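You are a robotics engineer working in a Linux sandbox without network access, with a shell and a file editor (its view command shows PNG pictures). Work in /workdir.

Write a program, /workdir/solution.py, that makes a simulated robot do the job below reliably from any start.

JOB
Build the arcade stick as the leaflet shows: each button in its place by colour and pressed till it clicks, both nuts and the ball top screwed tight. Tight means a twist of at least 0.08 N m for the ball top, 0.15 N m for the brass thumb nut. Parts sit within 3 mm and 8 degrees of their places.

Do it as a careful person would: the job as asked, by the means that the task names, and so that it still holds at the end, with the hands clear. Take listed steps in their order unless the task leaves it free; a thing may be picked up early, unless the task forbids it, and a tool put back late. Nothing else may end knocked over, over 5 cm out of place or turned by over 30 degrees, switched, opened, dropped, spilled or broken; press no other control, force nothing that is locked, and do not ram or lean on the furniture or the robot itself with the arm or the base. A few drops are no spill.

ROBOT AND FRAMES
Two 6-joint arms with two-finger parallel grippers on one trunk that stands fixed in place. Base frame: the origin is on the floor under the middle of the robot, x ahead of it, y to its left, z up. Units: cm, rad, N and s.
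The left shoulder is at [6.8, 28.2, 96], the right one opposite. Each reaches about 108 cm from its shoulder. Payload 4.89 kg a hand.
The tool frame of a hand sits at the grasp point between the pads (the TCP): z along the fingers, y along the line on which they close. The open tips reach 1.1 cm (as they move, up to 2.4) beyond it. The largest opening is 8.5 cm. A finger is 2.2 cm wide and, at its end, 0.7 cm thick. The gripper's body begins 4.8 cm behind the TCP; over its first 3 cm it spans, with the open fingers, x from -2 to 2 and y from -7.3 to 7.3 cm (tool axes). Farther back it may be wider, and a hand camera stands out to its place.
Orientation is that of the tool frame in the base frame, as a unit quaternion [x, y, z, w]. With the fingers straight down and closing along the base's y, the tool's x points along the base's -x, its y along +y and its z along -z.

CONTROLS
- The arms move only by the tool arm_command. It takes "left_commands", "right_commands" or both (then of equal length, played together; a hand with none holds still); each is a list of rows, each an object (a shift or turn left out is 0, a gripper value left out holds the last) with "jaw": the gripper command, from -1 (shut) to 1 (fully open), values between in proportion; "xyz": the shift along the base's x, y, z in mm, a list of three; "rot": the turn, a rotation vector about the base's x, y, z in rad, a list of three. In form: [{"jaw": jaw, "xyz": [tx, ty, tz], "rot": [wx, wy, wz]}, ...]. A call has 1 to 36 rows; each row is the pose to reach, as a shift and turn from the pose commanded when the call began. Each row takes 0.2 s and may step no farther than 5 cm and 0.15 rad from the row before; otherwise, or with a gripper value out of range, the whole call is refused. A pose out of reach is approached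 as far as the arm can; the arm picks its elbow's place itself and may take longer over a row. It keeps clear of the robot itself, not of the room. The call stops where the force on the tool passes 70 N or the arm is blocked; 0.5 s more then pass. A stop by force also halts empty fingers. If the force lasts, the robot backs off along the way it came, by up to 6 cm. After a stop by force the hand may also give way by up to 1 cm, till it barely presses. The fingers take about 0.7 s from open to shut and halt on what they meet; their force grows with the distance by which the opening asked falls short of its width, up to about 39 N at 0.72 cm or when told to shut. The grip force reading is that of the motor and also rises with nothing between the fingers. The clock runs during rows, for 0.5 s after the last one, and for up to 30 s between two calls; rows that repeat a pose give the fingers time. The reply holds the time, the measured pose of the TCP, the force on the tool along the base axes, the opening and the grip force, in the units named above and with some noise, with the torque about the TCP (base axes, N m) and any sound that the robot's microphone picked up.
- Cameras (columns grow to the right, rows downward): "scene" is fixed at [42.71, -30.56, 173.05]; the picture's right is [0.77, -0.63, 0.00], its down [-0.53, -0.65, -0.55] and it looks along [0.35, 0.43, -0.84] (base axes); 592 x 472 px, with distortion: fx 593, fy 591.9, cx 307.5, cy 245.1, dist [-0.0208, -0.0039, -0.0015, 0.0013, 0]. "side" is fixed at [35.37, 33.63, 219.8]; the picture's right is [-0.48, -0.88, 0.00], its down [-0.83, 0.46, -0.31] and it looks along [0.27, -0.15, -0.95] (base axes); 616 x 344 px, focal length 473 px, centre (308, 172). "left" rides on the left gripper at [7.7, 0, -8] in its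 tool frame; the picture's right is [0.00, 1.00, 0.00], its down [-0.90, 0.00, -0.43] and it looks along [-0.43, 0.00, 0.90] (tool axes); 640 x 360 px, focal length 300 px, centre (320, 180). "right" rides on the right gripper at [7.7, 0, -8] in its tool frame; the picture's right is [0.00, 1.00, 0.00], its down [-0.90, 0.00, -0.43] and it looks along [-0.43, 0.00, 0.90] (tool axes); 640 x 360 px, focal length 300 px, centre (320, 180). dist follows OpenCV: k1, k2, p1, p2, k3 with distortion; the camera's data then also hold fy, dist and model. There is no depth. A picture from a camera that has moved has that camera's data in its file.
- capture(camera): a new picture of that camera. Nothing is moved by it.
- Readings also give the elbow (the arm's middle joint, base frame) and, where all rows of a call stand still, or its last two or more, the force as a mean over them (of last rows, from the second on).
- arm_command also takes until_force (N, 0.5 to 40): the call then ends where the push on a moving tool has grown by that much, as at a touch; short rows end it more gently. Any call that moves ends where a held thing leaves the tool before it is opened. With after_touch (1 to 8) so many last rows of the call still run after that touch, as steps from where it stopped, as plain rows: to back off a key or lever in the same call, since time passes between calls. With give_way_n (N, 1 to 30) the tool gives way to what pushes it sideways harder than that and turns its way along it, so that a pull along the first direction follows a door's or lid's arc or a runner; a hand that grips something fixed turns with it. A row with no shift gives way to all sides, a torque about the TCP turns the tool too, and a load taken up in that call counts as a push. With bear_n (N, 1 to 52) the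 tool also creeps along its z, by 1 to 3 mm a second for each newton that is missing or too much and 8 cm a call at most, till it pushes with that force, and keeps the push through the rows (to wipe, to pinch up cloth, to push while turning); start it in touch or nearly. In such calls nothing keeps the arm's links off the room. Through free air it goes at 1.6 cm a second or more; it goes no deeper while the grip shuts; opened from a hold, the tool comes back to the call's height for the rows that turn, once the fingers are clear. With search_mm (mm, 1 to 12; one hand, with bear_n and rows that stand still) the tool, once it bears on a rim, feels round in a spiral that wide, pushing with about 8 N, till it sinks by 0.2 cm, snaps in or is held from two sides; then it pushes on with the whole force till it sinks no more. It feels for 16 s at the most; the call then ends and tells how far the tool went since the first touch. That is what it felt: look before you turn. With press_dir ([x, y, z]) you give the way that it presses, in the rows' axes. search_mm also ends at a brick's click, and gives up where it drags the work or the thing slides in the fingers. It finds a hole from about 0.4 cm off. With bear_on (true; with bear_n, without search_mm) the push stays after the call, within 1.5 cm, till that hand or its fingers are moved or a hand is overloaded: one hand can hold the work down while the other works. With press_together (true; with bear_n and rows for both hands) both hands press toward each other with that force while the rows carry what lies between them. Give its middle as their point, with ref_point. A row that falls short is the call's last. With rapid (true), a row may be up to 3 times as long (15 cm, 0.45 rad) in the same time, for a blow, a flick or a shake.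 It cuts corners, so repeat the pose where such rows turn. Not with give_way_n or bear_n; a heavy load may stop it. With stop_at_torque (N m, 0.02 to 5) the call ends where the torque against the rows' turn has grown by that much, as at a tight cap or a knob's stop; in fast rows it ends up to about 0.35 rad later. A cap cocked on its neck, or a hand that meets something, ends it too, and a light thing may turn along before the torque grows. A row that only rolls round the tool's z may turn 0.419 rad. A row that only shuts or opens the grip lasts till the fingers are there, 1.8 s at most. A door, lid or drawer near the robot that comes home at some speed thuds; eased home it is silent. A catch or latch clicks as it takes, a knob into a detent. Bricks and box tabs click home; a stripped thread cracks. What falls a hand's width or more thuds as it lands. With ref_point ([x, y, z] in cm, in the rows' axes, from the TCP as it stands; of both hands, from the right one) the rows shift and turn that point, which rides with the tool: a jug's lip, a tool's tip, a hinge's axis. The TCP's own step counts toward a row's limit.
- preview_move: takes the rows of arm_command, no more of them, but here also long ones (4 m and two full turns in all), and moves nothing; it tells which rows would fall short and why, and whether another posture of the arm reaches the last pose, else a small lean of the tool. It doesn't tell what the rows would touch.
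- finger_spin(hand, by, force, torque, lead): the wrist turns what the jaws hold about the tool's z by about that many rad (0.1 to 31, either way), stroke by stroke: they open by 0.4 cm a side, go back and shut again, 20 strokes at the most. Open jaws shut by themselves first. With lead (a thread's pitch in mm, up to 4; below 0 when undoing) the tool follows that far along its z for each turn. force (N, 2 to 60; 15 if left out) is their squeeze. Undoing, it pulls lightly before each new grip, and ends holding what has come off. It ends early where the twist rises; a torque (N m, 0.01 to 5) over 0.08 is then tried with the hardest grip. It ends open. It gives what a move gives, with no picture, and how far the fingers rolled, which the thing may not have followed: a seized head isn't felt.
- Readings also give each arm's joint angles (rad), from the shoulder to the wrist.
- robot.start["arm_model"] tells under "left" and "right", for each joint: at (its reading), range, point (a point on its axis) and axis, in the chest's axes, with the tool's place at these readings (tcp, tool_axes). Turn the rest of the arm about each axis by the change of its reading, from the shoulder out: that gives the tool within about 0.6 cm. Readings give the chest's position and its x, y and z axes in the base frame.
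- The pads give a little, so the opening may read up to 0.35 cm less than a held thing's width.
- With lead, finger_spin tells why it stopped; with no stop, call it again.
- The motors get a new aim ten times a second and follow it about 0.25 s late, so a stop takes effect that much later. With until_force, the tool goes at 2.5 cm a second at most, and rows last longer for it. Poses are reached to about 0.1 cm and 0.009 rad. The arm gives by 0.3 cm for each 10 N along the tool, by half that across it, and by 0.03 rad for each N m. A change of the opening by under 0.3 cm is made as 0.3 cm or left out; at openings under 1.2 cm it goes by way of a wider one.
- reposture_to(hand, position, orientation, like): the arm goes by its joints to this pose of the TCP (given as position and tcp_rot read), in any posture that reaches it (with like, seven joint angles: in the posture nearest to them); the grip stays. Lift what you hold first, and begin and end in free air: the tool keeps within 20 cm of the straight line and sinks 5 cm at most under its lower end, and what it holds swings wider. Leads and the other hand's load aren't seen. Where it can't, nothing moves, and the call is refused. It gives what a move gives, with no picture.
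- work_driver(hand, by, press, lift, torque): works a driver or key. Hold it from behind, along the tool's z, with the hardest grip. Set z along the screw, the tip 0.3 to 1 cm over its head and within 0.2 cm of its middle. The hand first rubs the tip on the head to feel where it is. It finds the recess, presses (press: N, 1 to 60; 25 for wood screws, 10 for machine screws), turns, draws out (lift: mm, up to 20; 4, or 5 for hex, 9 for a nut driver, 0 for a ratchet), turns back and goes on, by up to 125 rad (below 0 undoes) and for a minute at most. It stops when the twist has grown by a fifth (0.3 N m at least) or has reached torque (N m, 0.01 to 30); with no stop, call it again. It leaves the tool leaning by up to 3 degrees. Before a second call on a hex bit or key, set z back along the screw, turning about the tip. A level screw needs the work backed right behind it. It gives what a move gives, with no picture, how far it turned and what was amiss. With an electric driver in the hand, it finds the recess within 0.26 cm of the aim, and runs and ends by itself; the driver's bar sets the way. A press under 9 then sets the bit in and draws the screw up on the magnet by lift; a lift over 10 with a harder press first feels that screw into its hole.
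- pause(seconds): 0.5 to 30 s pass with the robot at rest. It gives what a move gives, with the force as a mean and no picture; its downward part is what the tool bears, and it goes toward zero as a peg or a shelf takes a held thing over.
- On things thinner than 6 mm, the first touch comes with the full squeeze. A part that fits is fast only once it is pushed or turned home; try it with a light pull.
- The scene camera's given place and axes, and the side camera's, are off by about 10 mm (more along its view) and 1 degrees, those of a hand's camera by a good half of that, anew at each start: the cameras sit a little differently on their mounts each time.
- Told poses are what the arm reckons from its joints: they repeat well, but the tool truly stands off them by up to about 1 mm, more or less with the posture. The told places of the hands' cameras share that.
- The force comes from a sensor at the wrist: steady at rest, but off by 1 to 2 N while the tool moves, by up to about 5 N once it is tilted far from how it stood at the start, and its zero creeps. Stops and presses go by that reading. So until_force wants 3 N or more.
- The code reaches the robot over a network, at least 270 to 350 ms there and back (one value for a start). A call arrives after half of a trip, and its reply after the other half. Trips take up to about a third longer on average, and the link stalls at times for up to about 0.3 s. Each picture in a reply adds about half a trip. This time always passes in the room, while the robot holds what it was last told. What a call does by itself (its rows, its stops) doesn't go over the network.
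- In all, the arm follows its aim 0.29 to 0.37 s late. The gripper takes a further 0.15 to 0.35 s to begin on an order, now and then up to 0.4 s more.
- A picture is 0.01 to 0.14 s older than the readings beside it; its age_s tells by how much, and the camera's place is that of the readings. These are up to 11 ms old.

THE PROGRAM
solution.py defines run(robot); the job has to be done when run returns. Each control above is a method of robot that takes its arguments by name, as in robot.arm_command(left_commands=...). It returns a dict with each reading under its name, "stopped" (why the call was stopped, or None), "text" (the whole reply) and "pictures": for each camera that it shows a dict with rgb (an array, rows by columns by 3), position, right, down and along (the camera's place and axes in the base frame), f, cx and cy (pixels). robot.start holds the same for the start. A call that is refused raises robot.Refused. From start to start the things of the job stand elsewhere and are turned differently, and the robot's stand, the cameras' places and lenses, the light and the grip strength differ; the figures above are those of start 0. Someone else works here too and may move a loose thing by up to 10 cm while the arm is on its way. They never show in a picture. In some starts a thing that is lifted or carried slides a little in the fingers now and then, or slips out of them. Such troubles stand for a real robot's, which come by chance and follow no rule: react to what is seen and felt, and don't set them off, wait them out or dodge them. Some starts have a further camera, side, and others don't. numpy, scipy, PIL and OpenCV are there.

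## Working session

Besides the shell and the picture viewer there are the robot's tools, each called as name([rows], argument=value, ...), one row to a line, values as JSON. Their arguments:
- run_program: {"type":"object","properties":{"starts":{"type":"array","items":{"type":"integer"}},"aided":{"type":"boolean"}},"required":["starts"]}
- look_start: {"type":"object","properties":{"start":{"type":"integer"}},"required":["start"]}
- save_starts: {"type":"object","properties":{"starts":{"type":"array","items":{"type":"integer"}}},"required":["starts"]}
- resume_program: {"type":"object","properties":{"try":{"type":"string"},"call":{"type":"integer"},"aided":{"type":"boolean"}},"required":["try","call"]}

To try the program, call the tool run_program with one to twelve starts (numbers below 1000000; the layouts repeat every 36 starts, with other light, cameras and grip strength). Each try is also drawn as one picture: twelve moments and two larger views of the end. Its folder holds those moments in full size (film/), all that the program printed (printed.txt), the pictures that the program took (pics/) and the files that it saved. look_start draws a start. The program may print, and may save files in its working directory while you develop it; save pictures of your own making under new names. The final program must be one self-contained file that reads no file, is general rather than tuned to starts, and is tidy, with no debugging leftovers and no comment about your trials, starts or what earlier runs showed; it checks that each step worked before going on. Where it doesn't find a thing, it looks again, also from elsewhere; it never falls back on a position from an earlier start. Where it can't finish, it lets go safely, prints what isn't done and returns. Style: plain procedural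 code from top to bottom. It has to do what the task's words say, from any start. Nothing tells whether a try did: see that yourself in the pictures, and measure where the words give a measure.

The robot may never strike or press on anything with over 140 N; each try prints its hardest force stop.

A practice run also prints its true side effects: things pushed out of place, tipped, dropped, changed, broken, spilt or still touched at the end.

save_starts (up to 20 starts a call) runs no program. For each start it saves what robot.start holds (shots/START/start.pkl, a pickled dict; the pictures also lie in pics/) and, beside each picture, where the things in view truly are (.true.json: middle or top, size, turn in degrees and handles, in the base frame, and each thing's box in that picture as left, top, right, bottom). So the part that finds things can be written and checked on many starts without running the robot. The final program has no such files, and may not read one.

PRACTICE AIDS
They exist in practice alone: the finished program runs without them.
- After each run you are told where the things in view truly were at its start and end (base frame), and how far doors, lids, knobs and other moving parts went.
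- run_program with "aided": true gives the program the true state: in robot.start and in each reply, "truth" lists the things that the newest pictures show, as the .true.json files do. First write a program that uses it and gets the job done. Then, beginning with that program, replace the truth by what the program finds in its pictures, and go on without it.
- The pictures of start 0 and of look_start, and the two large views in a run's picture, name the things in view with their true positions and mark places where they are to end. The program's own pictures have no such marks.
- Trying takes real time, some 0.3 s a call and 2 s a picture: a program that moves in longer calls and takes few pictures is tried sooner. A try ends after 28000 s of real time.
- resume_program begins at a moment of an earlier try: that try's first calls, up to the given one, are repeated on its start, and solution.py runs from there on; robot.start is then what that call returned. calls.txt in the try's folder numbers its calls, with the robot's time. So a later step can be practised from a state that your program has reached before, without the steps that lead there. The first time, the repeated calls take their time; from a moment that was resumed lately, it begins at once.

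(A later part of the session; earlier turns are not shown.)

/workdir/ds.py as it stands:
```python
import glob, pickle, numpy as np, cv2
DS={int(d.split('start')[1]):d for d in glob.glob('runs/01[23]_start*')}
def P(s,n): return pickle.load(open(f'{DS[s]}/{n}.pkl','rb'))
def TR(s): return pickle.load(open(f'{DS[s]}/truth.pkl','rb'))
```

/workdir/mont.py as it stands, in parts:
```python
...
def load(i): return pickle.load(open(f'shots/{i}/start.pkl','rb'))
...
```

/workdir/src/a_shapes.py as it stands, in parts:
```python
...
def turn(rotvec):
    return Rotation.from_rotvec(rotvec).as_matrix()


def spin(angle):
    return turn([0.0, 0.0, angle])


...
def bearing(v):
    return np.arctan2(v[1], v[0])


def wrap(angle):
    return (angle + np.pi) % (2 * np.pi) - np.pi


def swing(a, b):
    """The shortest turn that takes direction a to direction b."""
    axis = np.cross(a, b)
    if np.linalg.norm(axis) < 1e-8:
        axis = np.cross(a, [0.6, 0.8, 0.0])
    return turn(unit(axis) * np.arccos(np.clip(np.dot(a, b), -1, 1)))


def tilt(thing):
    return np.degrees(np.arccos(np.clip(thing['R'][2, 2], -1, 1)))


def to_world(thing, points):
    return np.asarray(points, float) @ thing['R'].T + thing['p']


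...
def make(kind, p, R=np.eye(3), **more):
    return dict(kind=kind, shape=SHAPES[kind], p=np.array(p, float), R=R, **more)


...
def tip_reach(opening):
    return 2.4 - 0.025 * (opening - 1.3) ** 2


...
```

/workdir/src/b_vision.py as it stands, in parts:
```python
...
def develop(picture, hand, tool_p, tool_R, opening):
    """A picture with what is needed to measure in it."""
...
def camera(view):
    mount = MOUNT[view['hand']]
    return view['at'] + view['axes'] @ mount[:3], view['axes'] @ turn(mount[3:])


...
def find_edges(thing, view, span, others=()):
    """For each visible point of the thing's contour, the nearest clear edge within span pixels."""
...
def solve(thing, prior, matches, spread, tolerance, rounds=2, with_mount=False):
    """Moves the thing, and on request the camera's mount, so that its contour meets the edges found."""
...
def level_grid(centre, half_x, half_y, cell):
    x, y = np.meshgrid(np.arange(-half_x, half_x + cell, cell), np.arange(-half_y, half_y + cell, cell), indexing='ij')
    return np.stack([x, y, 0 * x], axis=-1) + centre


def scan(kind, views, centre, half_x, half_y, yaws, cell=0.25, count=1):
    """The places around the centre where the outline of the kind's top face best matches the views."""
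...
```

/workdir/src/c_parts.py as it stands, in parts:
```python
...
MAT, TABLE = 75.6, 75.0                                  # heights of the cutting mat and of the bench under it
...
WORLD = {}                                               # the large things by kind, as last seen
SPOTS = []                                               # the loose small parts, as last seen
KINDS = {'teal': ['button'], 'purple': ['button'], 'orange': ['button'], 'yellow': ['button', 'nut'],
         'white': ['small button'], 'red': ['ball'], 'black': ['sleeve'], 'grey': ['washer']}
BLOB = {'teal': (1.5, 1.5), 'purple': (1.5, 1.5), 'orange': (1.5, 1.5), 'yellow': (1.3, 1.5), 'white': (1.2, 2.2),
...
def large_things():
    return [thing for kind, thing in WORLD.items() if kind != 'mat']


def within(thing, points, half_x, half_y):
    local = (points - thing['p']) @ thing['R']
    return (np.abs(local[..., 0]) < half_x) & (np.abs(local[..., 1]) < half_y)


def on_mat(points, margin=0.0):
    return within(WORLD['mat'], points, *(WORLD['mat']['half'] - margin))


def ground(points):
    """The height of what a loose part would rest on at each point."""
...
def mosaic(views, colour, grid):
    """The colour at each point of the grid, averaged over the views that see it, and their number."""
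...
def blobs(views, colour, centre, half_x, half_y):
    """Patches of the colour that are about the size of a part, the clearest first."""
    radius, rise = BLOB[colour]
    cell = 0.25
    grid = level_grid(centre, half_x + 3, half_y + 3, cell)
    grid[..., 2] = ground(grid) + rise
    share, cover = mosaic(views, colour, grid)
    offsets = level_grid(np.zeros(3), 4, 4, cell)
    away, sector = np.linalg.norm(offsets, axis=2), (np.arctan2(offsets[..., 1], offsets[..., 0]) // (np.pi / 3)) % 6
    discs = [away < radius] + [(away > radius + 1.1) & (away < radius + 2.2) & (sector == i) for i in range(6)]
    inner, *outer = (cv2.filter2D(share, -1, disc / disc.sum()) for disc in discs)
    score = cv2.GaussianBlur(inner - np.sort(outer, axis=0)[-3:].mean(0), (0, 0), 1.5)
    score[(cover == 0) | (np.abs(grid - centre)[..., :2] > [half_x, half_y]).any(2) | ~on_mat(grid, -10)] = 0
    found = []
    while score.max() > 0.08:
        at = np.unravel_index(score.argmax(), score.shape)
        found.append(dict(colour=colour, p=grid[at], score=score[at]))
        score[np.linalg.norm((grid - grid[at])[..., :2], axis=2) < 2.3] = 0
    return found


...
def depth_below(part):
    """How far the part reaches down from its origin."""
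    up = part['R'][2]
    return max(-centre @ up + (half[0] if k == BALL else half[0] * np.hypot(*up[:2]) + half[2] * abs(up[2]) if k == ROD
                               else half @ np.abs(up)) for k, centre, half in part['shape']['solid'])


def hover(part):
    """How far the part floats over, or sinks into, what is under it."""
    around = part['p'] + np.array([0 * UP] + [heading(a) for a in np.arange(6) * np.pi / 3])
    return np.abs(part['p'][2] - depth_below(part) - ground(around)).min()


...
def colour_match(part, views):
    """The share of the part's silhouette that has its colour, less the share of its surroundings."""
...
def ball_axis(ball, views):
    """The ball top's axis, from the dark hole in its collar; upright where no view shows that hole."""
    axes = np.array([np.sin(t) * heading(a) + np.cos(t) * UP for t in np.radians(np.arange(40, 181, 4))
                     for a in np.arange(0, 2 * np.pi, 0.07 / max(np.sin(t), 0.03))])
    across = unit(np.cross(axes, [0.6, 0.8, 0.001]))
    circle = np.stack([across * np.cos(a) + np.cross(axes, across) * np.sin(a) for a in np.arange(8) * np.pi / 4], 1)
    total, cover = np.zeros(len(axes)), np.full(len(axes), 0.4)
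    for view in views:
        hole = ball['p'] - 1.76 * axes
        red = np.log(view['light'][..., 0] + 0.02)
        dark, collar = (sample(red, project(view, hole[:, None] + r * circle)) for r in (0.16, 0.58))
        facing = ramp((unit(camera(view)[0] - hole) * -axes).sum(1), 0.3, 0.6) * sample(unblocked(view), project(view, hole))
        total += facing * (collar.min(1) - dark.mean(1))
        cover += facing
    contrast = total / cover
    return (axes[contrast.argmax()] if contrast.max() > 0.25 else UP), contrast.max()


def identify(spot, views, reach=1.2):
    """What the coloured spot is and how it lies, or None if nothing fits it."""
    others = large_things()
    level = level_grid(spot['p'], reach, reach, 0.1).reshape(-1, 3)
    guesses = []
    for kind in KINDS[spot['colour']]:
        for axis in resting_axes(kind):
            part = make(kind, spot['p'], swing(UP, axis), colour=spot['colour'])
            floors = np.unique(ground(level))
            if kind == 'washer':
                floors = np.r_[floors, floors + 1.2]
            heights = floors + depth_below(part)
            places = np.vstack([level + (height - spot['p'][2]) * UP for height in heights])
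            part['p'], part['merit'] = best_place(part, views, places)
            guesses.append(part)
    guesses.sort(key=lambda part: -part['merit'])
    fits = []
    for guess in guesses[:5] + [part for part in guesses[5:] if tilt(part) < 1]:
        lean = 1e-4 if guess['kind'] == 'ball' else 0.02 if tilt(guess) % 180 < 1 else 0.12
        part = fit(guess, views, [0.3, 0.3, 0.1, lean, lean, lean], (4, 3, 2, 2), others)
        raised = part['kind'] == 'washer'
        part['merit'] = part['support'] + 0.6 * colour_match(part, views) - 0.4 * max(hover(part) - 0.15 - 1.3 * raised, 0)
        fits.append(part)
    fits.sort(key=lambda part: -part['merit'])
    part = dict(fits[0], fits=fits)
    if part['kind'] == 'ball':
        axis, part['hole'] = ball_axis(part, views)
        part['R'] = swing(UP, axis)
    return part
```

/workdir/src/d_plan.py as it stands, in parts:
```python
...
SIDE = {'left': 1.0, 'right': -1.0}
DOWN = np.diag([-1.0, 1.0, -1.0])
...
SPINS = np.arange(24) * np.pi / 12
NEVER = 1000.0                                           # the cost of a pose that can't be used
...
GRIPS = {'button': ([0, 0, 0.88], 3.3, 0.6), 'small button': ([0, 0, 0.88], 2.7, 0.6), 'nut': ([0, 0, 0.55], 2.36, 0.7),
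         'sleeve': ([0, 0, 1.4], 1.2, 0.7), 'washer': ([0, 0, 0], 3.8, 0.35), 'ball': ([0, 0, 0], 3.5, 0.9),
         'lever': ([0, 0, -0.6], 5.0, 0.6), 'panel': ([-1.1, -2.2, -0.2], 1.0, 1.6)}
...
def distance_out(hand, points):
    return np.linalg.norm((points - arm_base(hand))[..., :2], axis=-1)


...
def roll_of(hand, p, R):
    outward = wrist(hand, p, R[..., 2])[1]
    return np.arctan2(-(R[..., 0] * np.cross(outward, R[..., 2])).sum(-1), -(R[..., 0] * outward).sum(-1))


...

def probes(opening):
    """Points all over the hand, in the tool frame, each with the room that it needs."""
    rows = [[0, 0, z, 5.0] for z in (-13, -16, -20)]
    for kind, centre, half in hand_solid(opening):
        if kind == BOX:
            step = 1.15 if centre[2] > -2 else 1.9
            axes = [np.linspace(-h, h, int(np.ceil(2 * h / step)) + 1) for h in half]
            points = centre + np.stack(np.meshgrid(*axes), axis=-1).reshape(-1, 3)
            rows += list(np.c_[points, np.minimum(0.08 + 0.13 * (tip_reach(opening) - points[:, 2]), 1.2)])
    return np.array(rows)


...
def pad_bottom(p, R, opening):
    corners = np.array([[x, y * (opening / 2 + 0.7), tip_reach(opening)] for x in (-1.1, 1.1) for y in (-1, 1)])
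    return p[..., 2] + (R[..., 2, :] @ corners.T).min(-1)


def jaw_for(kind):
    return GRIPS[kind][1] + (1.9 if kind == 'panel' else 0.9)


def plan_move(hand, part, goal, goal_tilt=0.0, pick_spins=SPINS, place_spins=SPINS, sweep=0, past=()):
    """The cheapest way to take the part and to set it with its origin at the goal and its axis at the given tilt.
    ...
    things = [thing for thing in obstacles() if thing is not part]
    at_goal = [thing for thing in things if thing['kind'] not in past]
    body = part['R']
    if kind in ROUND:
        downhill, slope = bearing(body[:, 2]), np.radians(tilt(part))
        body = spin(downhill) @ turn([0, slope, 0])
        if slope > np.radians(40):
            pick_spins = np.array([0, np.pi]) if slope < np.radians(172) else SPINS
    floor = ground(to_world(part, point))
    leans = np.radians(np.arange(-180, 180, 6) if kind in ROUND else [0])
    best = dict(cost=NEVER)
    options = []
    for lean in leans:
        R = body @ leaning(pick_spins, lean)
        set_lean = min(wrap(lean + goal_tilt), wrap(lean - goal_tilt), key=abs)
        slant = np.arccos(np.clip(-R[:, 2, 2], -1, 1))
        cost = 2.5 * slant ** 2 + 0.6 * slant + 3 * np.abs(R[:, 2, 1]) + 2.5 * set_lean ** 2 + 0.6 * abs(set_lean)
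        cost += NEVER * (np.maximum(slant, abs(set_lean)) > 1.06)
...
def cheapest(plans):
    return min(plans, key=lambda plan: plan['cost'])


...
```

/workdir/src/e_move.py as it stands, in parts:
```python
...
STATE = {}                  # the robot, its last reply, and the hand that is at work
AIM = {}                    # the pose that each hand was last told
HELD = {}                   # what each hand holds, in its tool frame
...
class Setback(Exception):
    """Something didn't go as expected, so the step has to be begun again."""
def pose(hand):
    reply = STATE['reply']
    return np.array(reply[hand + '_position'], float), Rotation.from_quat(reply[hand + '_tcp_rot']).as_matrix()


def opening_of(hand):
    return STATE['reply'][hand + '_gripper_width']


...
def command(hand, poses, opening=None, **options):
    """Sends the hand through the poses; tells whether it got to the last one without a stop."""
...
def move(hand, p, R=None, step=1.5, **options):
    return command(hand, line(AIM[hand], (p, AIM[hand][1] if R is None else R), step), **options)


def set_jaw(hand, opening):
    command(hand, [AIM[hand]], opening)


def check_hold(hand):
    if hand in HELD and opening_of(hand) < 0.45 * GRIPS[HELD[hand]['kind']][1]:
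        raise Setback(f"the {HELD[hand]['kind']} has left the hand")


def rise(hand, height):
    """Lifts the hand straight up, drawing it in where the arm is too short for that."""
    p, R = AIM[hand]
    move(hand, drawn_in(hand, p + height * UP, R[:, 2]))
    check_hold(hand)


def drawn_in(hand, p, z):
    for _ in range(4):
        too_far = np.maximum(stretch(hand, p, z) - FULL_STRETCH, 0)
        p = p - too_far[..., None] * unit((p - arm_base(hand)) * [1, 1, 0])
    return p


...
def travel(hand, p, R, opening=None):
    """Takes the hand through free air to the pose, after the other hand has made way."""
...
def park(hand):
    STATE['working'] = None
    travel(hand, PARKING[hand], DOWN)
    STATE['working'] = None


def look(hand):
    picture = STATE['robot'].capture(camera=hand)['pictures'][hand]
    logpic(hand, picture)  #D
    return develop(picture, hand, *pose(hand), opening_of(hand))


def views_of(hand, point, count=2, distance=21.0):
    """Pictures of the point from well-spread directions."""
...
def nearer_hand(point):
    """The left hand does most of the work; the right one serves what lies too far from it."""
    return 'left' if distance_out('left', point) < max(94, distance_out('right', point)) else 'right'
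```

```bash
cd /workdir && python3 - <<'E'
s=open('/workdir/src/d_plan.py').read()
s=s.replace("    floor = ground(to_world(part, point))\n","    floor = ground(to_world(part, point)) if kind in ROUND else MAT\n")
s=s.replace('''def probes(opening):''','''def obstacles():
    pegs = [make('peg', to_world(WORLD['strip'], [along, 0, height]))
            for along, height in ((-11, 2.0), (-5.5, 1.5), (0, 0.7), (5.5, 0.7), (11, 0.7)) if 'strip' in WORLD]
    return large_things() + pegs + SPOTS + mounted_parts()


def probes(opening):''')
open('/workdir/src/d_plan.py','w').write(s)
s=open('/workdir/src/c_parts.py').read()
s=s.replace("""SPOTS = []                                               # the loose small parts, as last seen
""","""SPOTS = []                                               # the loose small parts, as last seen
ASSEMBLY = []                                            # the case and all that is in its place on it
""")
s=s.replace('''def within(thing''','''def mounted_parts():
    return [thing for thing in ASSEMBLY if thing['kind'] in ROUND]


def within(thing''')
s=s.replace("found.append(dict(colour=colour, p=grid[at], score=score[at]))","found.append(make('spot', grid[at], colour=colour, score=score[at]))")
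s=s.replace("""    others = large_things()
    level""","""    others = large_things() + mounted_parts()
    level""")
s=s.replace("""    part = dict(fits[0], fits=fits)
    if part['kind'] == 'ball':
        axis, part['hole'] = ball_axis(part, views)
        part['R'] = swing(UP, axis)
""","""    part = fits[0]
    log('  identify', spot['colour'], spot['p'], [(f['kind'], round(tilt(f)), round(f['merit'], 2)) for f in fits[:3]])  #D
    if part['kind'] == 'ball':
        part['R'] = swing(UP, ball_axis(part, views))
""")
s=s.replace("    return (axes[contrast.argmax()] if contrast.max() > 0.25 else UP), contrast.max()","    log('  hole contrast', contrast.max(), axes[contrast.argmax()])  #D\n    return axes[contrast.argmax()] if contrast.max() > 0.4 else UP")
s=s.replace("reach=1.2","reach=1.6")
open('/workdir/src/c_parts.py','w').write(s)
E
cat > src/f_find.py <<'E'


# ---------------------------------------------------------------- looking over the bench

LEVEL = [1.0, 1.0, 0.001, 1e-4, 1e-4, 0.1]               # the freedom of a thing that stands level at a known height
PLAIN = ('white', 'black', 'grey')                       # colours that shadows and print have too


def overview(shift):
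    """Pictures of the whole bench, from well above it."""
    views = []
    for hand, x, y in (('right', 56, -22), ('right', 74, -22), ('left', 56, 18), ('left', 74, 18),
                       ('left', 74, 48), ('left', 56, 48)):
        travel(hand, np.array([x, y, 108.0]) + shift, DOWN, 8.5)
        views.append(look(hand))
    return views


def largest_patch(mask, gaps):
    mask = cv2.morphologyEx(mask.astype(np.uint8), cv2.MORPH_OPEN, np.ones((3, 3)))
    count, labels = cv2.connectedComponents(cv2.dilate(mask, np.ones((gaps, gaps))))
    sizes = np.bincount(labels[mask > 0], minlength=count)
    return (labels == sizes.argmax()) & (mask > 0)


def find_mat(views):
    grid = level_grid(np.array([78, 12, MAT]), 40, 70, 0.4)
    points = grid[largest_patch(mosaic(views, 'mat', grid)[0] > 0.5, 5)]
    if len(points) < 3000:
        raise Setback('the mat was not seen')
    middle, size, angle = cv2.minAreaRect(points[:, :2].astype(np.float32))
    WORLD['mat'] = dict(p=np.r_[middle, MAT], R=spin(np.radians(angle)), half=np.array(size) / 2 + 0.2)
    log('mat', middle, size, angle)  #D


def find_leaflet(views):
    """The leaflet leans back from the near edge of the large white patch behind the work."""
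    grid = level_grid(np.array([WORLD['panel']['p'][0] + 27, 12, TABLE + 0.5]), 15, 60, 0.5)
    points = grid[largest_patch(mosaic(views, 'white', grid)[0] > 0.4, 5)]
    if len(points) > 300:
        foot = np.percentile(points[:, 0], 0.5)
        ends = np.percentile(points[points[:, 0] < foot + 6, 1], [0, 100])
        board = dict(solid=[box(0, 6, ends[0] - ends.mean() - 1, ends[1] - ends.mean() + 1, -2, 32)], size=45.0)
        WORLD['leaflet'] = dict(kind='leaflet', shape=board, p=np.array([foot, ends.mean(), TABLE]), R=turn([0, 0.42, 0]))
        log('leaflet', foot, ends)  #D


def find_large(kind, views, centre, half_x, half_y, allowed=lambda thing: True):
    """The best supported of the likely places for a large thing, or None."""
    whole = {'panel': 360, 'lever': 90}.get(kind, 180)
    guesses = scan(kind, views, centre, half_x, half_y, np.radians(np.arange(0, whole, 3)), 0.35, 8 if kind == 'strip' else 4)
    if kind == 'case':
        guesses += [dict(guess, R=guess['R'] @ spin(np.pi)) for guess in guesses]
    others = [thing for thing in large_things() if thing['kind'] in ('case', 'panel') and thing['kind'] != kind]
    fits = [fit(guess, views, LEVEL, others=others) for guess in guesses if allowed(guess)]
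    best = max(fits, key=lambda thing: thing['support'], default=None)
    log('large', kind, best and (best['p'], yaw_of(best)), np.sort([f['support'] for f in fits])[::-1][:4])  #D
    if best is None or best['support'] < 0.4:
        raise Setback(f'the {kind} was not seen')
    return best


def calibrate(hand):
    """Finds how the hand's camera sits on its mount, with the panel's outline and holes as the target."""
    panel = WORLD['panel']
    mounted = any(thing is panel for thing in ASSEMBLY)
    views = views_of(hand, panel['p'], 3, 23.0)
    for end in (-7.0, 7.0):
        views += views_of(hand, to_world(panel, [end, 0, 0]), 1, 19.0)
    MOUNT[hand][:] = 0
    others = [WORLD['lever']] if mounted else []
    matches = []
    for view in views:
        seen = scan('panel', [view], panel['p'], 3.5, 3.5, bearing(panel['R'][:, 0]) + np.radians(np.arange(-6, 7, 1.5)))[0]
        seen = fit(seen, [view], [1, 1, 1, 0.03, 0.03, 0.05], others=others)
        if seen['support'] > 0.5:
            matches.append(find_edges(seen, view, 2, others))
    if len(matches) < 3:
        raise Setback('the panel was not seen from close by')
    spread = [0.03, 0.03, 0.02, 1e-4, 1e-4, 0.005] if mounted else [3, 3, 1, 1e-4, 1e-4, 0.1]
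    found = dict(panel)
    for tolerance in (30, 8, 2):
        solve(found, panel, matches, spread, tolerance, 3, True)
    found = fit(found, views, spread, (3, 2, 1.5), others, True)
    log('mount', hand, MOUNT[hand] * [1, 1, 1, 57.3, 57.3, 57.3], found['p'], yaw_of(found), found['support'], len(matches))  #D
    if found['support'] < 0.7:
        MOUNT[hand][:] = 0
        raise Setback('the pictures of the panel did not agree')
    if not mounted:
        WORLD['panel'] = found


def clear_of_large(thing):
    return on_mat(thing['p']) and not any(within(WORLD[kind], thing['p'], 16, 12) for kind in ('case', 'panel'))


def map_bench(attempt):
    """Finds the large things and calibrates the left camera."""
    WORLD.clear()
    views = overview(np.array([3.0, -4.0, 0.0]) * (attempt % 3))
    left = [view for view in views if view['hand'] == 'left']
    middle = np.array([76.0, 20.0, MAT])
    WORLD['panel'] = scan('panel', left, middle + 2.6 * UP, 28, 50, np.radians(np.arange(0, 360, 4)), 0.4)[0]
    find_leaflet(left)
    calibrate('left')
    find_leaflet(left)
    find_mat(views)
    WORLD['case'] = find_large('case', left, middle + 5.2 * UP, 28, 50)
    WORLD['lever'] = find_large('lever', left, middle + 3.2 * UP, 34, 56, clear_of_large)
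    strip = WORLD['strip'] = find_large('strip', left, middle + UP, 34, 50, clear_of_large)
    if strip['R'][1, 0] > 0:
        strip['R'] = strip['R'] @ spin(np.pi)
    ASSEMBLY[:] = [WORLD['case']]
    list_spots(views)


def level_distance(a, b):
    return np.linalg.norm((a - b)[..., :2], axis=-1)


def loose_spots(views, colour, centre, half_x, half_y):
    """The coloured patches that aren't part of a large or mounted thing."""
    spots = []
    for spot in blobs(views, colour, centre, half_x, half_y):
        if any(level_distance(spot['p'], part['p']) < 2.0 for part in mounted_parts()):
            continue
        if colour in PLAIN and any(within(WORLD[kind], spot['p'], *half) for kind, half in (('panel', (14, 9)), ('lever', (4, 4)))
                                   if kind in WORLD):
            spot['score'] *= 0.25
        if spot['score'] > 0.1:
            spots.append(spot)
    return spots


def list_spots(views):
    SPOTS[:] = [spot for colour in KINDS for spot in loose_spots(views, colour, WORLD['mat']['p'], 30, 56)[:6]]
    for colour in KINDS:  #D
        log('spots', colour, [(*s['p'][:2].round(1), round(float(s['score']), 2)) for s in SPOTS if s['colour'] == colour])  #D


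def search_bench(attempt):
    """Looks the bench over anew; after the first time also behind the case and from other directions."""
    views = overview(np.array([3.0, -4.0, 0.0]) * (attempt % 3))
    find_mat(views)
    if attempt:
        for offset in ((12, 30), (12, 8), (12, -8), (-12, 0), (12, -30)):
            point = (WORLD['case']['p'] + [*offset, 0]) * [1, 1, 0] + (MAT + 1) * UP
            views += views_of(nearer_hand(point), point, min(attempt, 2), 27.0)
    list_spots(views)


def drop_spots(unwanted):
    SPOTS[:] = [spot for spot in SPOTS if not unwanted(spot)]


def inspect(spot, rejected):
    """Looks at the spot from close by and renews what is known around it; gives the part that is there, or None."""
    views = views_of(nearer_hand(spot['p']), spot['p'], 3 if spot['colour'] == 'red' else 2)
    drop_spots(lambda old: level_distance(old['p'], spot['p']) < 6)
    here = []
    for colour in KINDS:
        for new in loose_spots(views, colour, spot['p'], 13, 13)[:4]:
            if any(old['colour'] == colour and level_distance(old['p'], new['p']) < 2.3 for old in SPOTS + rejected):
                continue
            if level_distance(new['p'], spot['p']) < 6:
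                new = dict(identify(new, views), score=new['score'])
                if new['merit'] > 0.65:
                    here.append(new)
            elif new['score'] > 0.25:
                SPOTS.append(new)
    for part in sorted(here, key=lambda part: -part['merit']):
        if all(level_distance(part['p'], other['p']) > 1.3 for other in SPOTS):
            SPOTS.append(part)
    same = [part for part in SPOTS if part['colour'] == spot['colour'] and part['kind'] != 'spot'
            and level_distance(part['p'], spot['p']) < 6]
    return min(same, key=lambda part: level_distance(part['p'], spot['p']), default=None)


def locate(colour, kind):
    """A loose part of that colour and kind, freshly measured."""
    for attempt in range(4):
        rejected = []
        while len(rejected) < 8:
            spots = [spot for spot in SPOTS if spot['colour'] == colour and spot['kind'] in ('spot', kind)]
            if not spots:
                break
            spot = max(spots, key=lambda spot: spot['score'] + (spot['kind'] == kind) + spot.get('turn', 0))
            part = inspect(spot, rejected)
            log('inspected', colour, spot['p'], part and (part['kind'], part['p'], round(tilt(part)), part['merit'], hover(part)))  #D
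            if part and part['kind'] == kind:
                return part
            rejected.append(dict(spot, colour=colour if part is None else None))
        if attempt < 3:
            search_bench(attempt + 1)
    raise Setback(f'no loose {colour} {kind} was found')


def follow(old, new):
    """Moves the whole assembly as one of its pieces is seen to have moved."""
    R, origin = new['R'] @ old['R'].T, old['p']
    for thing in ASSEMBLY:
        thing['p'], thing['R'] = new['p'] + R @ (thing['p'] - origin), R @ thing['R']


def examine(kind, hand='left'):
    """Measures a large thing from close by; looks around for it if it isn't where it was."""
    thing = WORLD[kind]
    others = [other for other in large_things() + mounted_parts() if other is not thing and other['kind'] != 'stand']
    for _ in range(2):
        views = views_of(hand, thing['p'], 2, 19.0 if kind == 'lever' else 25.0)
        found = find_large(kind, views, thing['p'], 13, 13) if not mounted_parts() else thing
        found = fit(found, views, [0.5, 0.5, 0.1, 1e-4, 1e-4, 0.05], (4, 3, 2, 2), others)
        log('examined', kind, found['p'], yaw_of(found), found['support'])  #D
        moved = level_distance(found['p'], thing['p'])
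        if any(piece is thing for piece in ASSEMBLY):
            follow(thing, found)
        thing.update(found)
        if moved < 4:
            break
    return thing
E
cat > src/g_job.py <<'E'


# ---------------------------------------------------------------- taking and setting parts

# Heights of a part's origin over the case (lever, panel) or the panel: where it first meets its place,
# how far the hand takes it, and where it ends.
SEATS = {'lever': (-0.1, -1.27, -1.27), 'panel': (1.8, 0.4, 0.4), 'nut': (2.1, 1.58, 1.1), 'button': (1.5, 0.8, -0.7),
         'small button': (1.5, 0.8, -0.7), 'sleeve': (5.75, 0.8, 0.5), 'washer': (3.75, 0.7, 0.1), 'ball': (5.41, 5.1, 4.6)}
ON_SHAFT = ('sleeve', 'washer', 'ball')
THREADS = {'nut': (0.08, 0.2), 'ball': (0.1, 0.12)}      # pitch in cm, and the twist at which to stop


def lower(hand, p, step, force=5.0):
    """Goes down to p, or till it touches; gives how much higher than p the hand has stopped."""
    move(hand, p, step=step, until_force=force)
    check_hold(hand)
    return pose(hand)[0][2] - p[2]


def in_world(hand):
    p, R = pose(hand)
    return dict(HELD[hand], p=p + R @ HELD[hand]['p'], R=R @ HELD[hand]['R'])


def take(plan):
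    """Grips the planned part, after a last look from above it, and lifts it."""
    hand, part, p, R = plan['hand'], plan['part'], plan['pick_p'], plan['pick_R']
    kind = part['kind']
    point, width, _ = GRIPS[kind]
    top = part['p'][2] + depth_below(dict(part, R=-part['R']))
    above = max(3.0, top + 1.2 - pad_bottom(p, R, width))
    log('take', hand, kind, 'lean', plan['lean'], 'cost', plan['cost'], 'roll', np.degrees(roll_of(hand, p, R)))  #D
    travel(hand, p + above * UP, R, jaw_for(kind))
    view = look(hand)
    others = [thing for thing in large_things() if thing is not part]
    seen = fit(part, [view], [0.2, 0.2, 0.01, 1e-4, 1e-4, 0.02], (5, 3, 2, 2), others)
    log('  hover', seen['p'] - part['p'], seen['support'], 'colour' in part and colour_match(seen, [view]))  #D
    if seen['support'] < 0.35 or level_distance(seen['p'], part['p']) > 0.35:
        raise Setback(f'the {kind} is not where it was')
    p = p + seen['p'] - part['p']
    if lower(hand, p, 0.4) > 0.25:
        raise Setback(f'the fingers met something beside the {kind}')
    set_jaw(hand, 0)
    log('  width', opening_of(hand), 'landing', pose(hand)[0] - p)  #D
    if not -0.4 < opening_of(hand) - width < 0.25:
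        raise Setback(f'the {kind} is not between the pads')
    p, R = pose(hand)
    held = dict(part, p=(seen['p'] - p) @ R, R=R.T @ seen['R'])
    held['p'][1] -= to_world(held, point)[1]
    HELD[hand] = held
    STATE['taken from'] = p, R
    drop_spots(lambda spot: spot is part)
    if kind == 'panel':
        WORLD.setdefault('stand', dict(part, kind='stand'))
    WORLD.pop(kind, None)
    rise(hand, above)


def measure_held(hand, view):
    """Renews where the held part sits between the pads, as it may have slid."""
    p, R = view['tool_p'], view['tool_R']
    close = dict(view, at=(view['at'] - p) @ R, axes=R.T @ view['axes'], tool_p=np.zeros(3), tool_R=np.eye(3))
    held = HELD[hand]
    seen = fit(held, [close], [0.1, 0.03, 0.1, 0.01, 0.04, 0.01], (6, 4, 3, 2, 2))
    log('  in hand', seen['p'] - held['p'], np.degrees(Rotation.from_matrix(seen['R'] @ held['R'].T).as_rotvec()), seen['support'])  #D
    if held['kind'] not in ROUND:
        HELD[hand] = seen


def let_go(hand):
    """Opens the fingers a little and draws them up past what they held."""
    kind = HELD.pop(hand)['kind']
    set_jaw(hand, jaw_for(kind))
    rise(hand, 3.5)


def insert(plan, base, place):
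    """Carries the held part over its place on the base, and lowers it there as far as the hand is to take it."""
    hand = plan['hand']
    kind = HELD[hand]['kind']
    meets, taken_to, _ = SEATS[kind]
    R = plan['set_R']
    over = (4.5 if kind == 'panel' else meets) + 1.8
    for attempt in range(3):
        travel(hand, to_world(base, [*place, over]) - R @ HELD[hand]['p'], R)
        view = look(hand)
        measure_held(hand, view)
        if kind != 'panel':
            others = [thing for thing in ASSEMBLY if thing is not base] + [in_world(hand)]
            seen = fit(base, [view], [0.2, 0.2, 0.001, 1e-4, 1e-4, 0.01], (5, 3, 2, 2), others)
            log('  base', seen['p'] - base['p'], yaw_of(seen) - yaw_of(base), seen['support'])  #D
            if seen['support'] < 0.4:
                raise Setback(f"the {base['kind']} is not where it was")
            follow(base, seen)
        lies = R @ HELD[hand]['R']
        if kind in ROUND:
            R = swing(lies[:, 2], UP) @ R
        else:
            quarter = np.round(bearing((base['R'].T @ lies)[:, 0]) / (np.pi / 2)) * np.pi / 2
            R = base['R'] @ spin(quarter) @ HELD[hand]['R'].T
        p = to_world(base, [*place, taken_to]) - R @ HELD[hand]['p']
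        move(hand, p + (meets - taken_to + 0.5) * UP, R, step=0.8)
        log('  aim miss', pose(hand)[0] - AIM[hand][0], np.degrees(Rotation.from_matrix(pose(hand)[1] @ R.T).as_rotvec()))  #D
        allowed = 0.45 * (meets - taken_to)
        short = lower(hand, p - 0.1 * UP, 0.1 if meets - taken_to < 2 else 0.2, 4.0) - 0.1
        log('  short', short, pose(hand)[0] - p, STATE['reply'][hand + '_ft_force'])  #D
        if short > allowed:
            command(hand, [AIM[hand]] * 3, bear_n=10, search_mm=4, press_dir=[0, 0, -1])
            check_hold(hand)
            short = pose(hand)[0][2] - p[2]
            log('  searched', short, pose(hand)[0] - p)  #D
        if short < allowed:
            return
        rise(hand, 2.0)
    raise Setback(f'the {kind} did not go into its place')


def free_places(near, next_hand):
    """Clear places on the mat that suit the next hand, the best first."""
    grid = level_grid(WORLD['mat']['p'], 24, 48, 1.0).reshape(-1, 3)
    grid = grid[on_mat(grid, 3.5) & (ground(grid) < MAT + 0.1)]
    room = np.min([gap(thing, grid + 0.9 * UP) for thing in obstacles() + [dict(WORLD['stand'], p=WORLD['stand']['p'] - 1.5 * UP)]
                   if thing is not near], axis=0)
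    merit = (np.minimum(room, 6.5) - 0.03 * level_distance(grid, near['p']) - 0.4 * np.maximum(distance_out(next_hand, grid) - 83, 0)
             - 0.4 * np.maximum(distance_out(nearer_hand(near['p']), grid) - 83, 0) - 20 * (room < 3))
    places = []
    for _ in range(3):
        places.append(grid[merit.argmax()])
        merit[level_distance(grid, places[-1]) < 5] = -100
    return places


def nests():
    """Where the ball top's middle is when it rests between four mounted buttons."""
    middles = [np.mean([UPPER_ROW[i], UPPER_ROW[i + 1], LOWER_ROW[i], LOWER_ROW[i + 1]], axis=0) for i in (1,)]
    return [to_world(WORLD['panel'], [*middle, 1.8]) for middle in middles]


def rearrange(part, next_hand):
    """Sets a part that lies badly, or too far off, on a clear place and more nearly upright."""
    kind, slope = part['kind'], tilt(part)
    goal_tilt = np.radians(0 if slope < 105 else slope - 84)
    lies = dict(part, R=turn([0, goal_tilt, 0]))
    if kind == 'ball' and goal_tilt:
        goals = nests()
    else:
        goals = [place + depth_below(lies) * UP for place in free_places(part, next_hand)]
    plan, goal = min(((plan_move(hand, part, goal, goal_tilt), goal) for goal in goals for hand in SIDE),
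                     key=lambda option: option[0]['cost'] + (option[0].get('hand') != nearer_hand(part['p'])))
    if plan['cost'] >= NEVER:
        part['turn'] = -1
        raise Setback(f'the {kind} can not be reached')
    log('rearrange', kind, round(slope), '->', np.degrees(goal_tilt), goal)  #D
    hand, R = plan['hand'], plan['set_R']
    take(plan)
    travel(hand, plan['set_p'] + 3 * UP, R)
    measure_held(hand, look(hand))
    p = goal - R @ HELD[hand]['p']
    move(hand, p + 0.9 * UP)
    short = lower(hand, p - 0.1 * UP, 0.1, 3.5)
    log('  set down', short - 0.1)  #D
    if short > 0.75:
        SPOTS.append(make('spot', goal, colour=None))
        raise Setback('the place was not clear')
    let_go(hand)
    SPOTS.append(dict(part, p=goal, turn=1))


def fetch(colour, kind, place):
    """Brings a part of that colour and kind upright into the hand that is to mount it; gives the plan."""
    goal = to_world(WORLD['panel'], [*place, SEATS[kind][2 if kind in THREADS else 1]])
    for _ in range(7):
        part = locate(colour, kind)
        plan = dict(cost=NEVER)
        for hand in SIDE:
            if tilt(part) < 7 and plan['cost'] > 4:
                plan = cheapest([plan, plan_move(hand, part, goal, sweep=3 * (kind in THREADS), past=['lever'] * (kind in ON_SHAFT))])
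        if plan['cost'] < (20 if 'turn' in part else 5) or plan['cost'] < NEVER and STATE.get('rearranged') == (colour, place):
            take(plan)
            return plan
        rearrange(part, min(SIDE, key=lambda hand: distance_out(hand, goal) - 3 * SIDE[hand]))
        STATE['rearranged'] = colour, place
    raise Setback(f'the {colour} {kind} could not be stood upright')


def screw(plan):
    """Turns the held part clockwise about the upright through it, stroke by stroke, till it is tight."""
    hand = plan['hand']
    part = in_world(hand)
    kind = part['kind']
    pitch, twist = THREADS[kind]
    p0, R0 = pose(hand)
    blocked = plan['spin_costs'] > plan['spin_costs'][0] + 2.5
    ahead, back = (min(np.argmax(np.r_[side[1:], True]), 6) for side in (blocked, np.roll(blocked[::-1], 1)))
    first, last = max(ahead, 3) * SPINS[1], -max(back, 3) * SPINS[1]
    log('  screw', ahead, back)  #D

    def stroke(start, end, turned, feed):
        angles = np.linspace(start, end, int(abs(end - start) / 0.135) + 2)[1:]
        return [(part['p'] + spin(a) @ (p0 - part['p']) - (0.05 + pitch * (turned + feed * (start - a)) / (2 * np.pi)) * UP,
                 spin(a) @ R0) for a in angles]

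    angle = turned = 0.0
    stops = 0
    while turned < 60:
        free = command(hand, stroke(angle, last, turned, 1), stop_at_torque=twist)
        check_hold(hand)
        reached = angle + wrap(bearing((pose(hand)[1] @ R0.T)[:, 0]) - (angle + last) / 2) + (last - angle) / 2
        log('  stroke', round(turned + angle - reached, 1), free, STATE['reply'][hand + '_ft_force'], STATE['reply'][hand + '_ft_torque'], opening_of(hand), (pose(hand)[0] - p0)[2])  #D
        stops = 0 if free else stops + 1 if angle - reached < 0.8 else 1
        turned, angle = turned + angle - reached, reached
        if stops == 2:
            return turned
        set_jaw(hand, jaw_for(kind))
        command(hand, stroke(angle, first, turned, 0))
        angle = first
        set_jaw(hand, 0)
        check_hold(hand)
    raise Setback(f'the {kind} does not get tight')


def press(hand, part):
    """Presses the button home with the shut finger tips; tells whether it clicked."""
    R = AIM[hand][1]
    lowest = np.array([-1.1 * np.sign(R[2, 0]) * (abs(R[2, 0]) > 0.03), 0, tip_reach(0)])
    p = part['p'] + 1.55 * UP - R @ lowest
    move(hand, drawn_in(hand, p + 3.0 * UP, R[:, 2]), opening=0)
    short = lower(hand, p, 0.3)
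    clicked = 'snap' in STATE['reply']['text']
    for force in (25, 38, 50):
        if clicked:
            break
        command(hand, [AIM[hand]] * 8, bear_n=force, press_dir=[0, 0, -1])
        clicked = 'snap' in STATE['reply']['text']
        log('  press', force, 'touch', short, pose(hand)[0] - p, clicked)  #D
    rise(hand, 4.0)
    return clicked


def confirm(hand, part):
    """Checks in a picture that the part is in its place, and adds it to the assembly."""
    views = views_of(hand, part['p'], 1, 19.0)
    others = list(ASSEMBLY)
    seen = fit(part, views, [0.05, 0.05, 0.3, 1e-4, 1e-4, 0.02], (6, 4, 3, 2, 2), others)
    log('  confirm', seen['p'] - part['p'], seen['support'], 'colour' in part and colour_match(seen, views))  #D
    if seen['support'] < 0.3 or np.linalg.norm(seen['p'] - part['p']) > 0.35:
        raise Setback(f"the {part['kind']} is not seen in its place")
    ASSEMBLY.append(part)


# ---------------------------------------------------------------- the steps of the leaflet

def mount_large(kind, place):
    """Sets the lever unit into its socket, or the panel onto the studs."""
    case = examine('case')
    thing = examine(kind)
    goal = to_world(case, [*place, SEATS[kind][1]])
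    yaw = bearing(case['R'][:, 0])
    quarters = SPINS[::6]
    if kind == 'lever':
        plan = plan_move('left', thing, goal, 0.0, quarters, yaw + quarters)
    else:
        plan = cheapest(plan_move('left', thing, goal, 0.0, [a], [yaw + a], past=['lever']) for a in quarters[::2])
    if plan['cost'] >= NEVER:
        raise Setback(f'the {kind} can not be reached')
    take(plan)
    insert(plan, case, place)
    WORLD[kind] = placed = in_world('left')
    placed['R'] = spin(bearing(placed['R'][:, 0]))
    let_go('left')
    views = views_of('left', placed['p'], 2, 23.0)
    placed.update(fit(placed, views, [0.3, 0.3, 0.3, 1e-4, 1e-4, 0.03], others=ASSEMBLY))
    miss = placed['p'] - to_world(case, [*place, SEATS[kind][2]])
    log('placed', kind, miss, yaw_of(placed) - yaw_of(case), placed['support'])  #D
    if placed['support'] < 0.4 or np.linalg.norm(miss) > 0.3:
        raise Setback(f'the {kind} does not sit in its place')
    ASSEMBLY.append(placed)


def mount_small(colour, kind, place):
    plan = fetch(colour, kind, place)
    hand, panel = plan['hand'], WORLD['panel']
    insert(plan, panel, place)
    if kind in THREADS:
        turned = screw(plan)
        log('  turned', turned)  #D
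    let_go(hand)
    part = make(kind, to_world(panel, [*place, SEATS[kind][2]]), colour=colour)
    if 'button' in kind:
        press(hand, part)
    confirm(hand, part)


def look_again(attempt):
    calibrate('right')
    search_bench(attempt)


def recover():
    """Frees the working hand after a setback; what it still holds goes back where it was taken."""
    hand = STATE['working']
    if hand is None:
        return
    AIM[hand] = pose(hand)
    if hand in HELD and opening_of(hand) > 0.45 * GRIPS[HELD[hand]['kind']][1]:
        p, R = STATE['taken from']
        rise(hand, 2.0)
        travel(hand, p + 3 * UP, R)
        lower(hand, p, 0.2)
        part = in_world(hand)
        let_go(hand)
    elif hand in HELD:
        part = in_world(hand)
        HELD.pop(hand)
        rise(hand, 3.0)
    else:
        set_jaw(hand, min(opening_of(hand) + 0.9, 8.5))
        rise(hand, 3.0)
        return
    if part['kind'] in ROUND:
        SPOTS.append(make('spot', np.r_[part['p'][:2], ground(part['p']) + 1.5], colour=part['colour'], score=1.0))
    else:
        WORLD[part['kind']] = part


def steps():
    listed = [('finding the case, the panel and the lever unit', map_bench),
              ('the lever unit', lambda attempt: mount_large('lever', SHAFT)),
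              ('the panel', lambda attempt: mount_large('panel', (0.0, 0.0))),
              ('finding the small parts', look_again)]
    small = ([('yellow', 'nut', place) for place in STUDS] + [('white', 'small button', place) for place in SMALL_HOLES]
             + [(colour, 'button', place) for colour, place in zip(('teal', 'orange', 'yellow', 'purple'), UPPER_ROW)]
             + [(colour, 'button', place) for colour, place in zip(('purple', 'yellow', 'teal', 'orange'), LOWER_ROW)]
             + [('black', 'sleeve', SHAFT), ('grey', 'washer', SHAFT), ('red', 'ball', SHAFT)])
    return listed + [(f'the {colour} {kind} at {place}', lambda attempt, job=(colour, kind, place): mount_small(*job))
                     for colour, kind, place in small]


def run(robot):
    STATE.update(robot=robot, reply=robot.start, working='right')
    AIM.update({hand: pose(hand) for hand in SIDE})
    waiting = steps()
    failures = 0
    waiting = begin_debug(robot, waiting)  #D
    while waiting and failures < 5:
        name, step = waiting[0]
        mark_step(name, len(waiting), failures)  #D
        try:
            step(failures)
            waiting, failures = waiting[1:], 0
        except (Setback, robot.Refused) as trouble:
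            print(f'Trouble with {name}: {trouble}.')
            log('TROUBLE', trouble)  #D
            failures += 1
            try:
                recover()
            except (Setback, robot.Refused) as trouble:
                print(f'While letting go: {trouble}.')
    park(STATE['working'])
    print('Not done: ' + '; '.join(name for name, _ in waiting) if waiting else 'The arcade stick is built.')
E
cat > dbg.py <<'E'

import pickle, time, base64, zlib
np.set_printoptions(precision=2, suppress=True, linewidth=250, legacy='1.25')
DBG = dict(calls=0, pics=0, t0=time.time(), last=None)
def yaw_of(t): return round(float(np.degrees(bearing(t['R'][:, 0]))), 2)
def _s(x):
    if isinstance(x, (float, np.floating)): return f'{x:.2f}'
    if isinstance(x, (tuple, list)): return '(' + ' '.join(map(_s, x)) + ')'
    return str(x)
def log(*a):
    if 'robot' in STATE:
        with open('log.txt', 'a') as f: f.write(' '.join(map(_s, a)) + '\n')
def logcall(hand, poses, opening, options):
    DBG['calls'] += 1
    r = STATE['reply']; p, R = pose(hand)
    extra = [l for l in r['text'].split('\n') if l and not l.startswith(('left_', 'right_', 'chest', 'time', 'left joints', 'right joints'))]
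    with open('moves.txt', 'a') as f:
        f.write(' '.join(map(_s, [DBG['calls'], r['time'], hand, len(poses), opening, options, p, 'miss', p - poses[-1][0], np.degrees(Rotation.from_matrix(R @ poses[-1][1].T).as_rotvec()), 'F', r[hand + '_ft_force'], 'w', r[hand + '_gripper_width'], r['stopped'], extra])) + '\n')
    if extra and not options: log('  !', DBG['calls'], extra)
    elif any('heard' in l and 'snap' not in l for l in extra): log('  !', DBG['calls'], extra)
def logpic(hand, picture):
    DBG['calls'] += 1; DBG['pics'] += 1
    meta = dict({k: v for k, v in picture.items() if k != 'rgb'}, hand=hand, pose=pose(hand), opening=opening_of(hand), call=DBG['calls'], n=DBG['pics'], state=_state())
    with open('views.pkl', 'ab') as f: pickle.dump(meta, f)
    log('  [pic %d call %d]' % (DBG['pics'], DBG['calls']))
def _state():
    def lean(t): return t
    class P(pickle.Pickler):
        def persistent_id(self, o):
            for k, v in SHAPES.items():
                if o is v: return k
    import io
    b = io.BytesIO(); P(b).dump(dict(WORLD=WORLD, SPOTS=SPOTS, ASSEMBLY=ASSEMBLY, MOUNT=MOUNT, AIM=AIM, HELD=HELD, STATE={k: v for k, v in STATE.items() if k not in ('robot', 'reply')}))
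    return b.getvalue()
def load_state(b):
    import io
    class U(pickle.Unpickler):
        def persistent_load(self, k): return SHAPES[k]
    s = U(io.BytesIO(b)).load()
    for k in ('WORLD', 'MOUNT', 'AIM', 'HELD'): globals()[k].clear(); globals()[k].update(s[k])
    SPOTS[:] = s['SPOTS']; ASSEMBLY[:] = s['ASSEMBLY']; STATE.update(s['STATE'])
def mark_step(name, left, failures):
    log('==', name, 'left', left, 'try', failures, 'call', DBG['calls'], 't', STATE['reply']['time'], 'real', round(time.time() - DBG['t0']))
    if not failures: pickle.dump(dict(state=_state(), calls=DBG['calls'], left=left), open('step%02d.pkl' % left, 'wb'))
def begin_debug(robot, waiting):
    n = len(waiting)
    if RESUME:
        r = pickle.loads(base64.b64decode(RESUME)); load_state(r['state']); DBG['calls'] = r['calls']; waiting = waiting[n - r['left']:]
    return waiting[:STEPS]
E
cat > mk.py <<'E'
"""mk.py [final] | [steps=N] [resume=runs/xxx/stepNN.pkl]"""
import sys, glob, base64, pickle
a=dict(x.split('=') if '=' in x else (x,1) for x in sys.argv[1:])
s=''.join(open(f).read() for f in sorted(glob.glob('/workdir/src/*.py')))
if 'final' in a:
    s=''.join(l for l in s.splitlines(True) if not l.rstrip().endswith('#D'))
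else:
    r=open(a['resume'],'rb').read() if 'resume' in a else b''
    if r: print('call',pickle.loads(r)['calls'])
    s+=open('/workdir/dbg.py').read()+f"\nRESUME={base64.b64encode(r)!r}\nSTEPS={a.get('steps',99)}\n"
    if 'extra' in a: s+=open(a['extra']).read()
compile(s,'solution.py','exec'); open('/workdir/solution.py','w').write(s); print(len(s.splitlines()),'lines')
E
cat >> lib.py <<'E'
exec(open('/workdir/dbg.py').read())
def log(*a): print(' '.join(map(_s,a)))
def metas(run):
    out=[]
    with open(glob.glob(f'/workdir/runs/{run}*')[0]+'/views.pkl','rb') as f:
        while True:
            try: out.append(pickle.load(f))
            except EOFError: return out
def RV(run,n,state=False):
    """picture n (1-based) of a run; state=True also loads the program's state at that time"""
    d=glob.glob(f'/workdir/runs/{run}*')[0]; m=metas(run)[n-1]
    fs=sorted(f for f in glob.glob(d+'/pics/*.png') if not f.split('/')[-1].startswith('000'))
    rgb=cv2.imread(fs[n-1])[:,:,::-1].copy()
    if state: load_state(m['state'])
    return dict(develop(dict(m,rgb=rgb),m['hand'],*m['pose'],m['opening']),rgb=rgb)
E
python3 mk.py steps=3; ls runs/014_start0/pics
```

```text
1608 lines
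000_left.json
000_left.png
000_right.json
000_right.png
000_scene.json
000_scene.png
000_side.json
000_side.png
005_right.json
005_right.png
008_right.json
008_right.png
010_right.json
010_right.png
013_right.json
013_right.png
015_right.json
015_right.png
016_left.json
016_left.png
019_left.json
019_left.png
021_left.json
021_left.png
023_left.json
023_left.png
026_right.json
026_right.png
```

run_program(starts=[0])

```text
start 0: the program ran to its end; ended at 297 s after 134 calls; force stops 0; side effects: none; picture: runs/015_start0/film.png
truly, at the start (base frame, cm): arcade stick case middle [86.4, 20.0, 78.9], turned -90.0 degrees; lever unit middle [65.6, 60.1, 79.8], turned -164.0 degrees; button panel middle [87.4, 51.0, 78.0], turned -90.0 degrees; shaft sleeve middle [70.6, 32.9, 77.7], turned 31.0 degrees; dust washer middle [68.9, 23.5, 77.9], turned -90.0 degrees; arcade button middle [94.5, -17.3, 77.1], turned -135.0 degrees; arcade button middle [76.5, 0.5, 77.1], turned 100.0 degrees; arcade button middle [94.4, -0.5, 77.1], turned -90.0 degrees; arcade button middle [83.4, -12.1, 77.1], turned -88.0 degrees; arcade button middle [79.4, -7.3, 77.1], turned -90.0 degrees; arcade button middle [86.9, -7.3, 77.1], turned -90.0 degrees; arcade button middle [89.7, -28.8, 76.6], turned 17.0 degrees; arcade button middle [94.4, -7.3, 77.1], turned -90.0 degrees; small arcade button middle [100.9, -9.7, 77.1], turned 14.0 degrees; small arcade button middle [86.9, -0.5, 77.1], turned -90.0 degrees; ball top middle [68.9, 18.0, 78.3], turned -90.0 degrees
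truly, at the end (base frame, cm): arcade stick case middle [86.4, 20.0, 78.9], turned -90.0 degrees; lever unit middle [65.9, 58.9, 79.8], turned -165.0 degrees; button panel middle [87.4, 51.0, 78.0], turned -90.0 degrees; shaft sleeve middle [70.6, 32.9, 77.7], turned 31.0 degrees; dust washer middle [68.9, 23.5, 77.9], turned -90.0 degrees; arcade button middle [94.5, -17.3, 77.1], turned -135.0 degrees; arcade button middle [76.5, 0.5, 77.1], turned 100.0 degrees; arcade button middle [94.4, -0.5, 77.1], turned -90.0 degrees; arcade button middle [83.4, -12.1, 77.1], turned -88.0 degrees; arcade button middle [79.4, -7.3, 77.1], turned -90.0 degrees; arcade button middle [86.9, -7.3, 77.1], turned -90.0 degrees; arcade button middle [89.7, -28.8, 76.6], turned 17.0 degrees; arcade button middle [94.4, -7.3, 77.1], turned -90.0 degrees; small arcade button middle [100.9, -9.7, 77.1], turned 14.0 degrees; small arcade button middle [86.9, -0.5, 77.1], turned -90.0 degrees; ball top middle [68.9, 18.0, 78.3], turned -90.0 degrees
solution.py:817: RuntimeWarning: invalid value encountered in arccos
  cost = strain(hand, p, R) + 0.12 * further + 0.8 * np.arccos(to_eye[:, 2]) ** 2
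Trouble with the lever unit: the case is not where it was.
Trouble with the lever unit: the case is not where it was.
Trouble with the lever unit: the case is not where it was.
Trouble with the lever unit: the case is not where it was.
Trouble with the lever unit: the case is not where it was.
Not done: the lever unit; the panel
```

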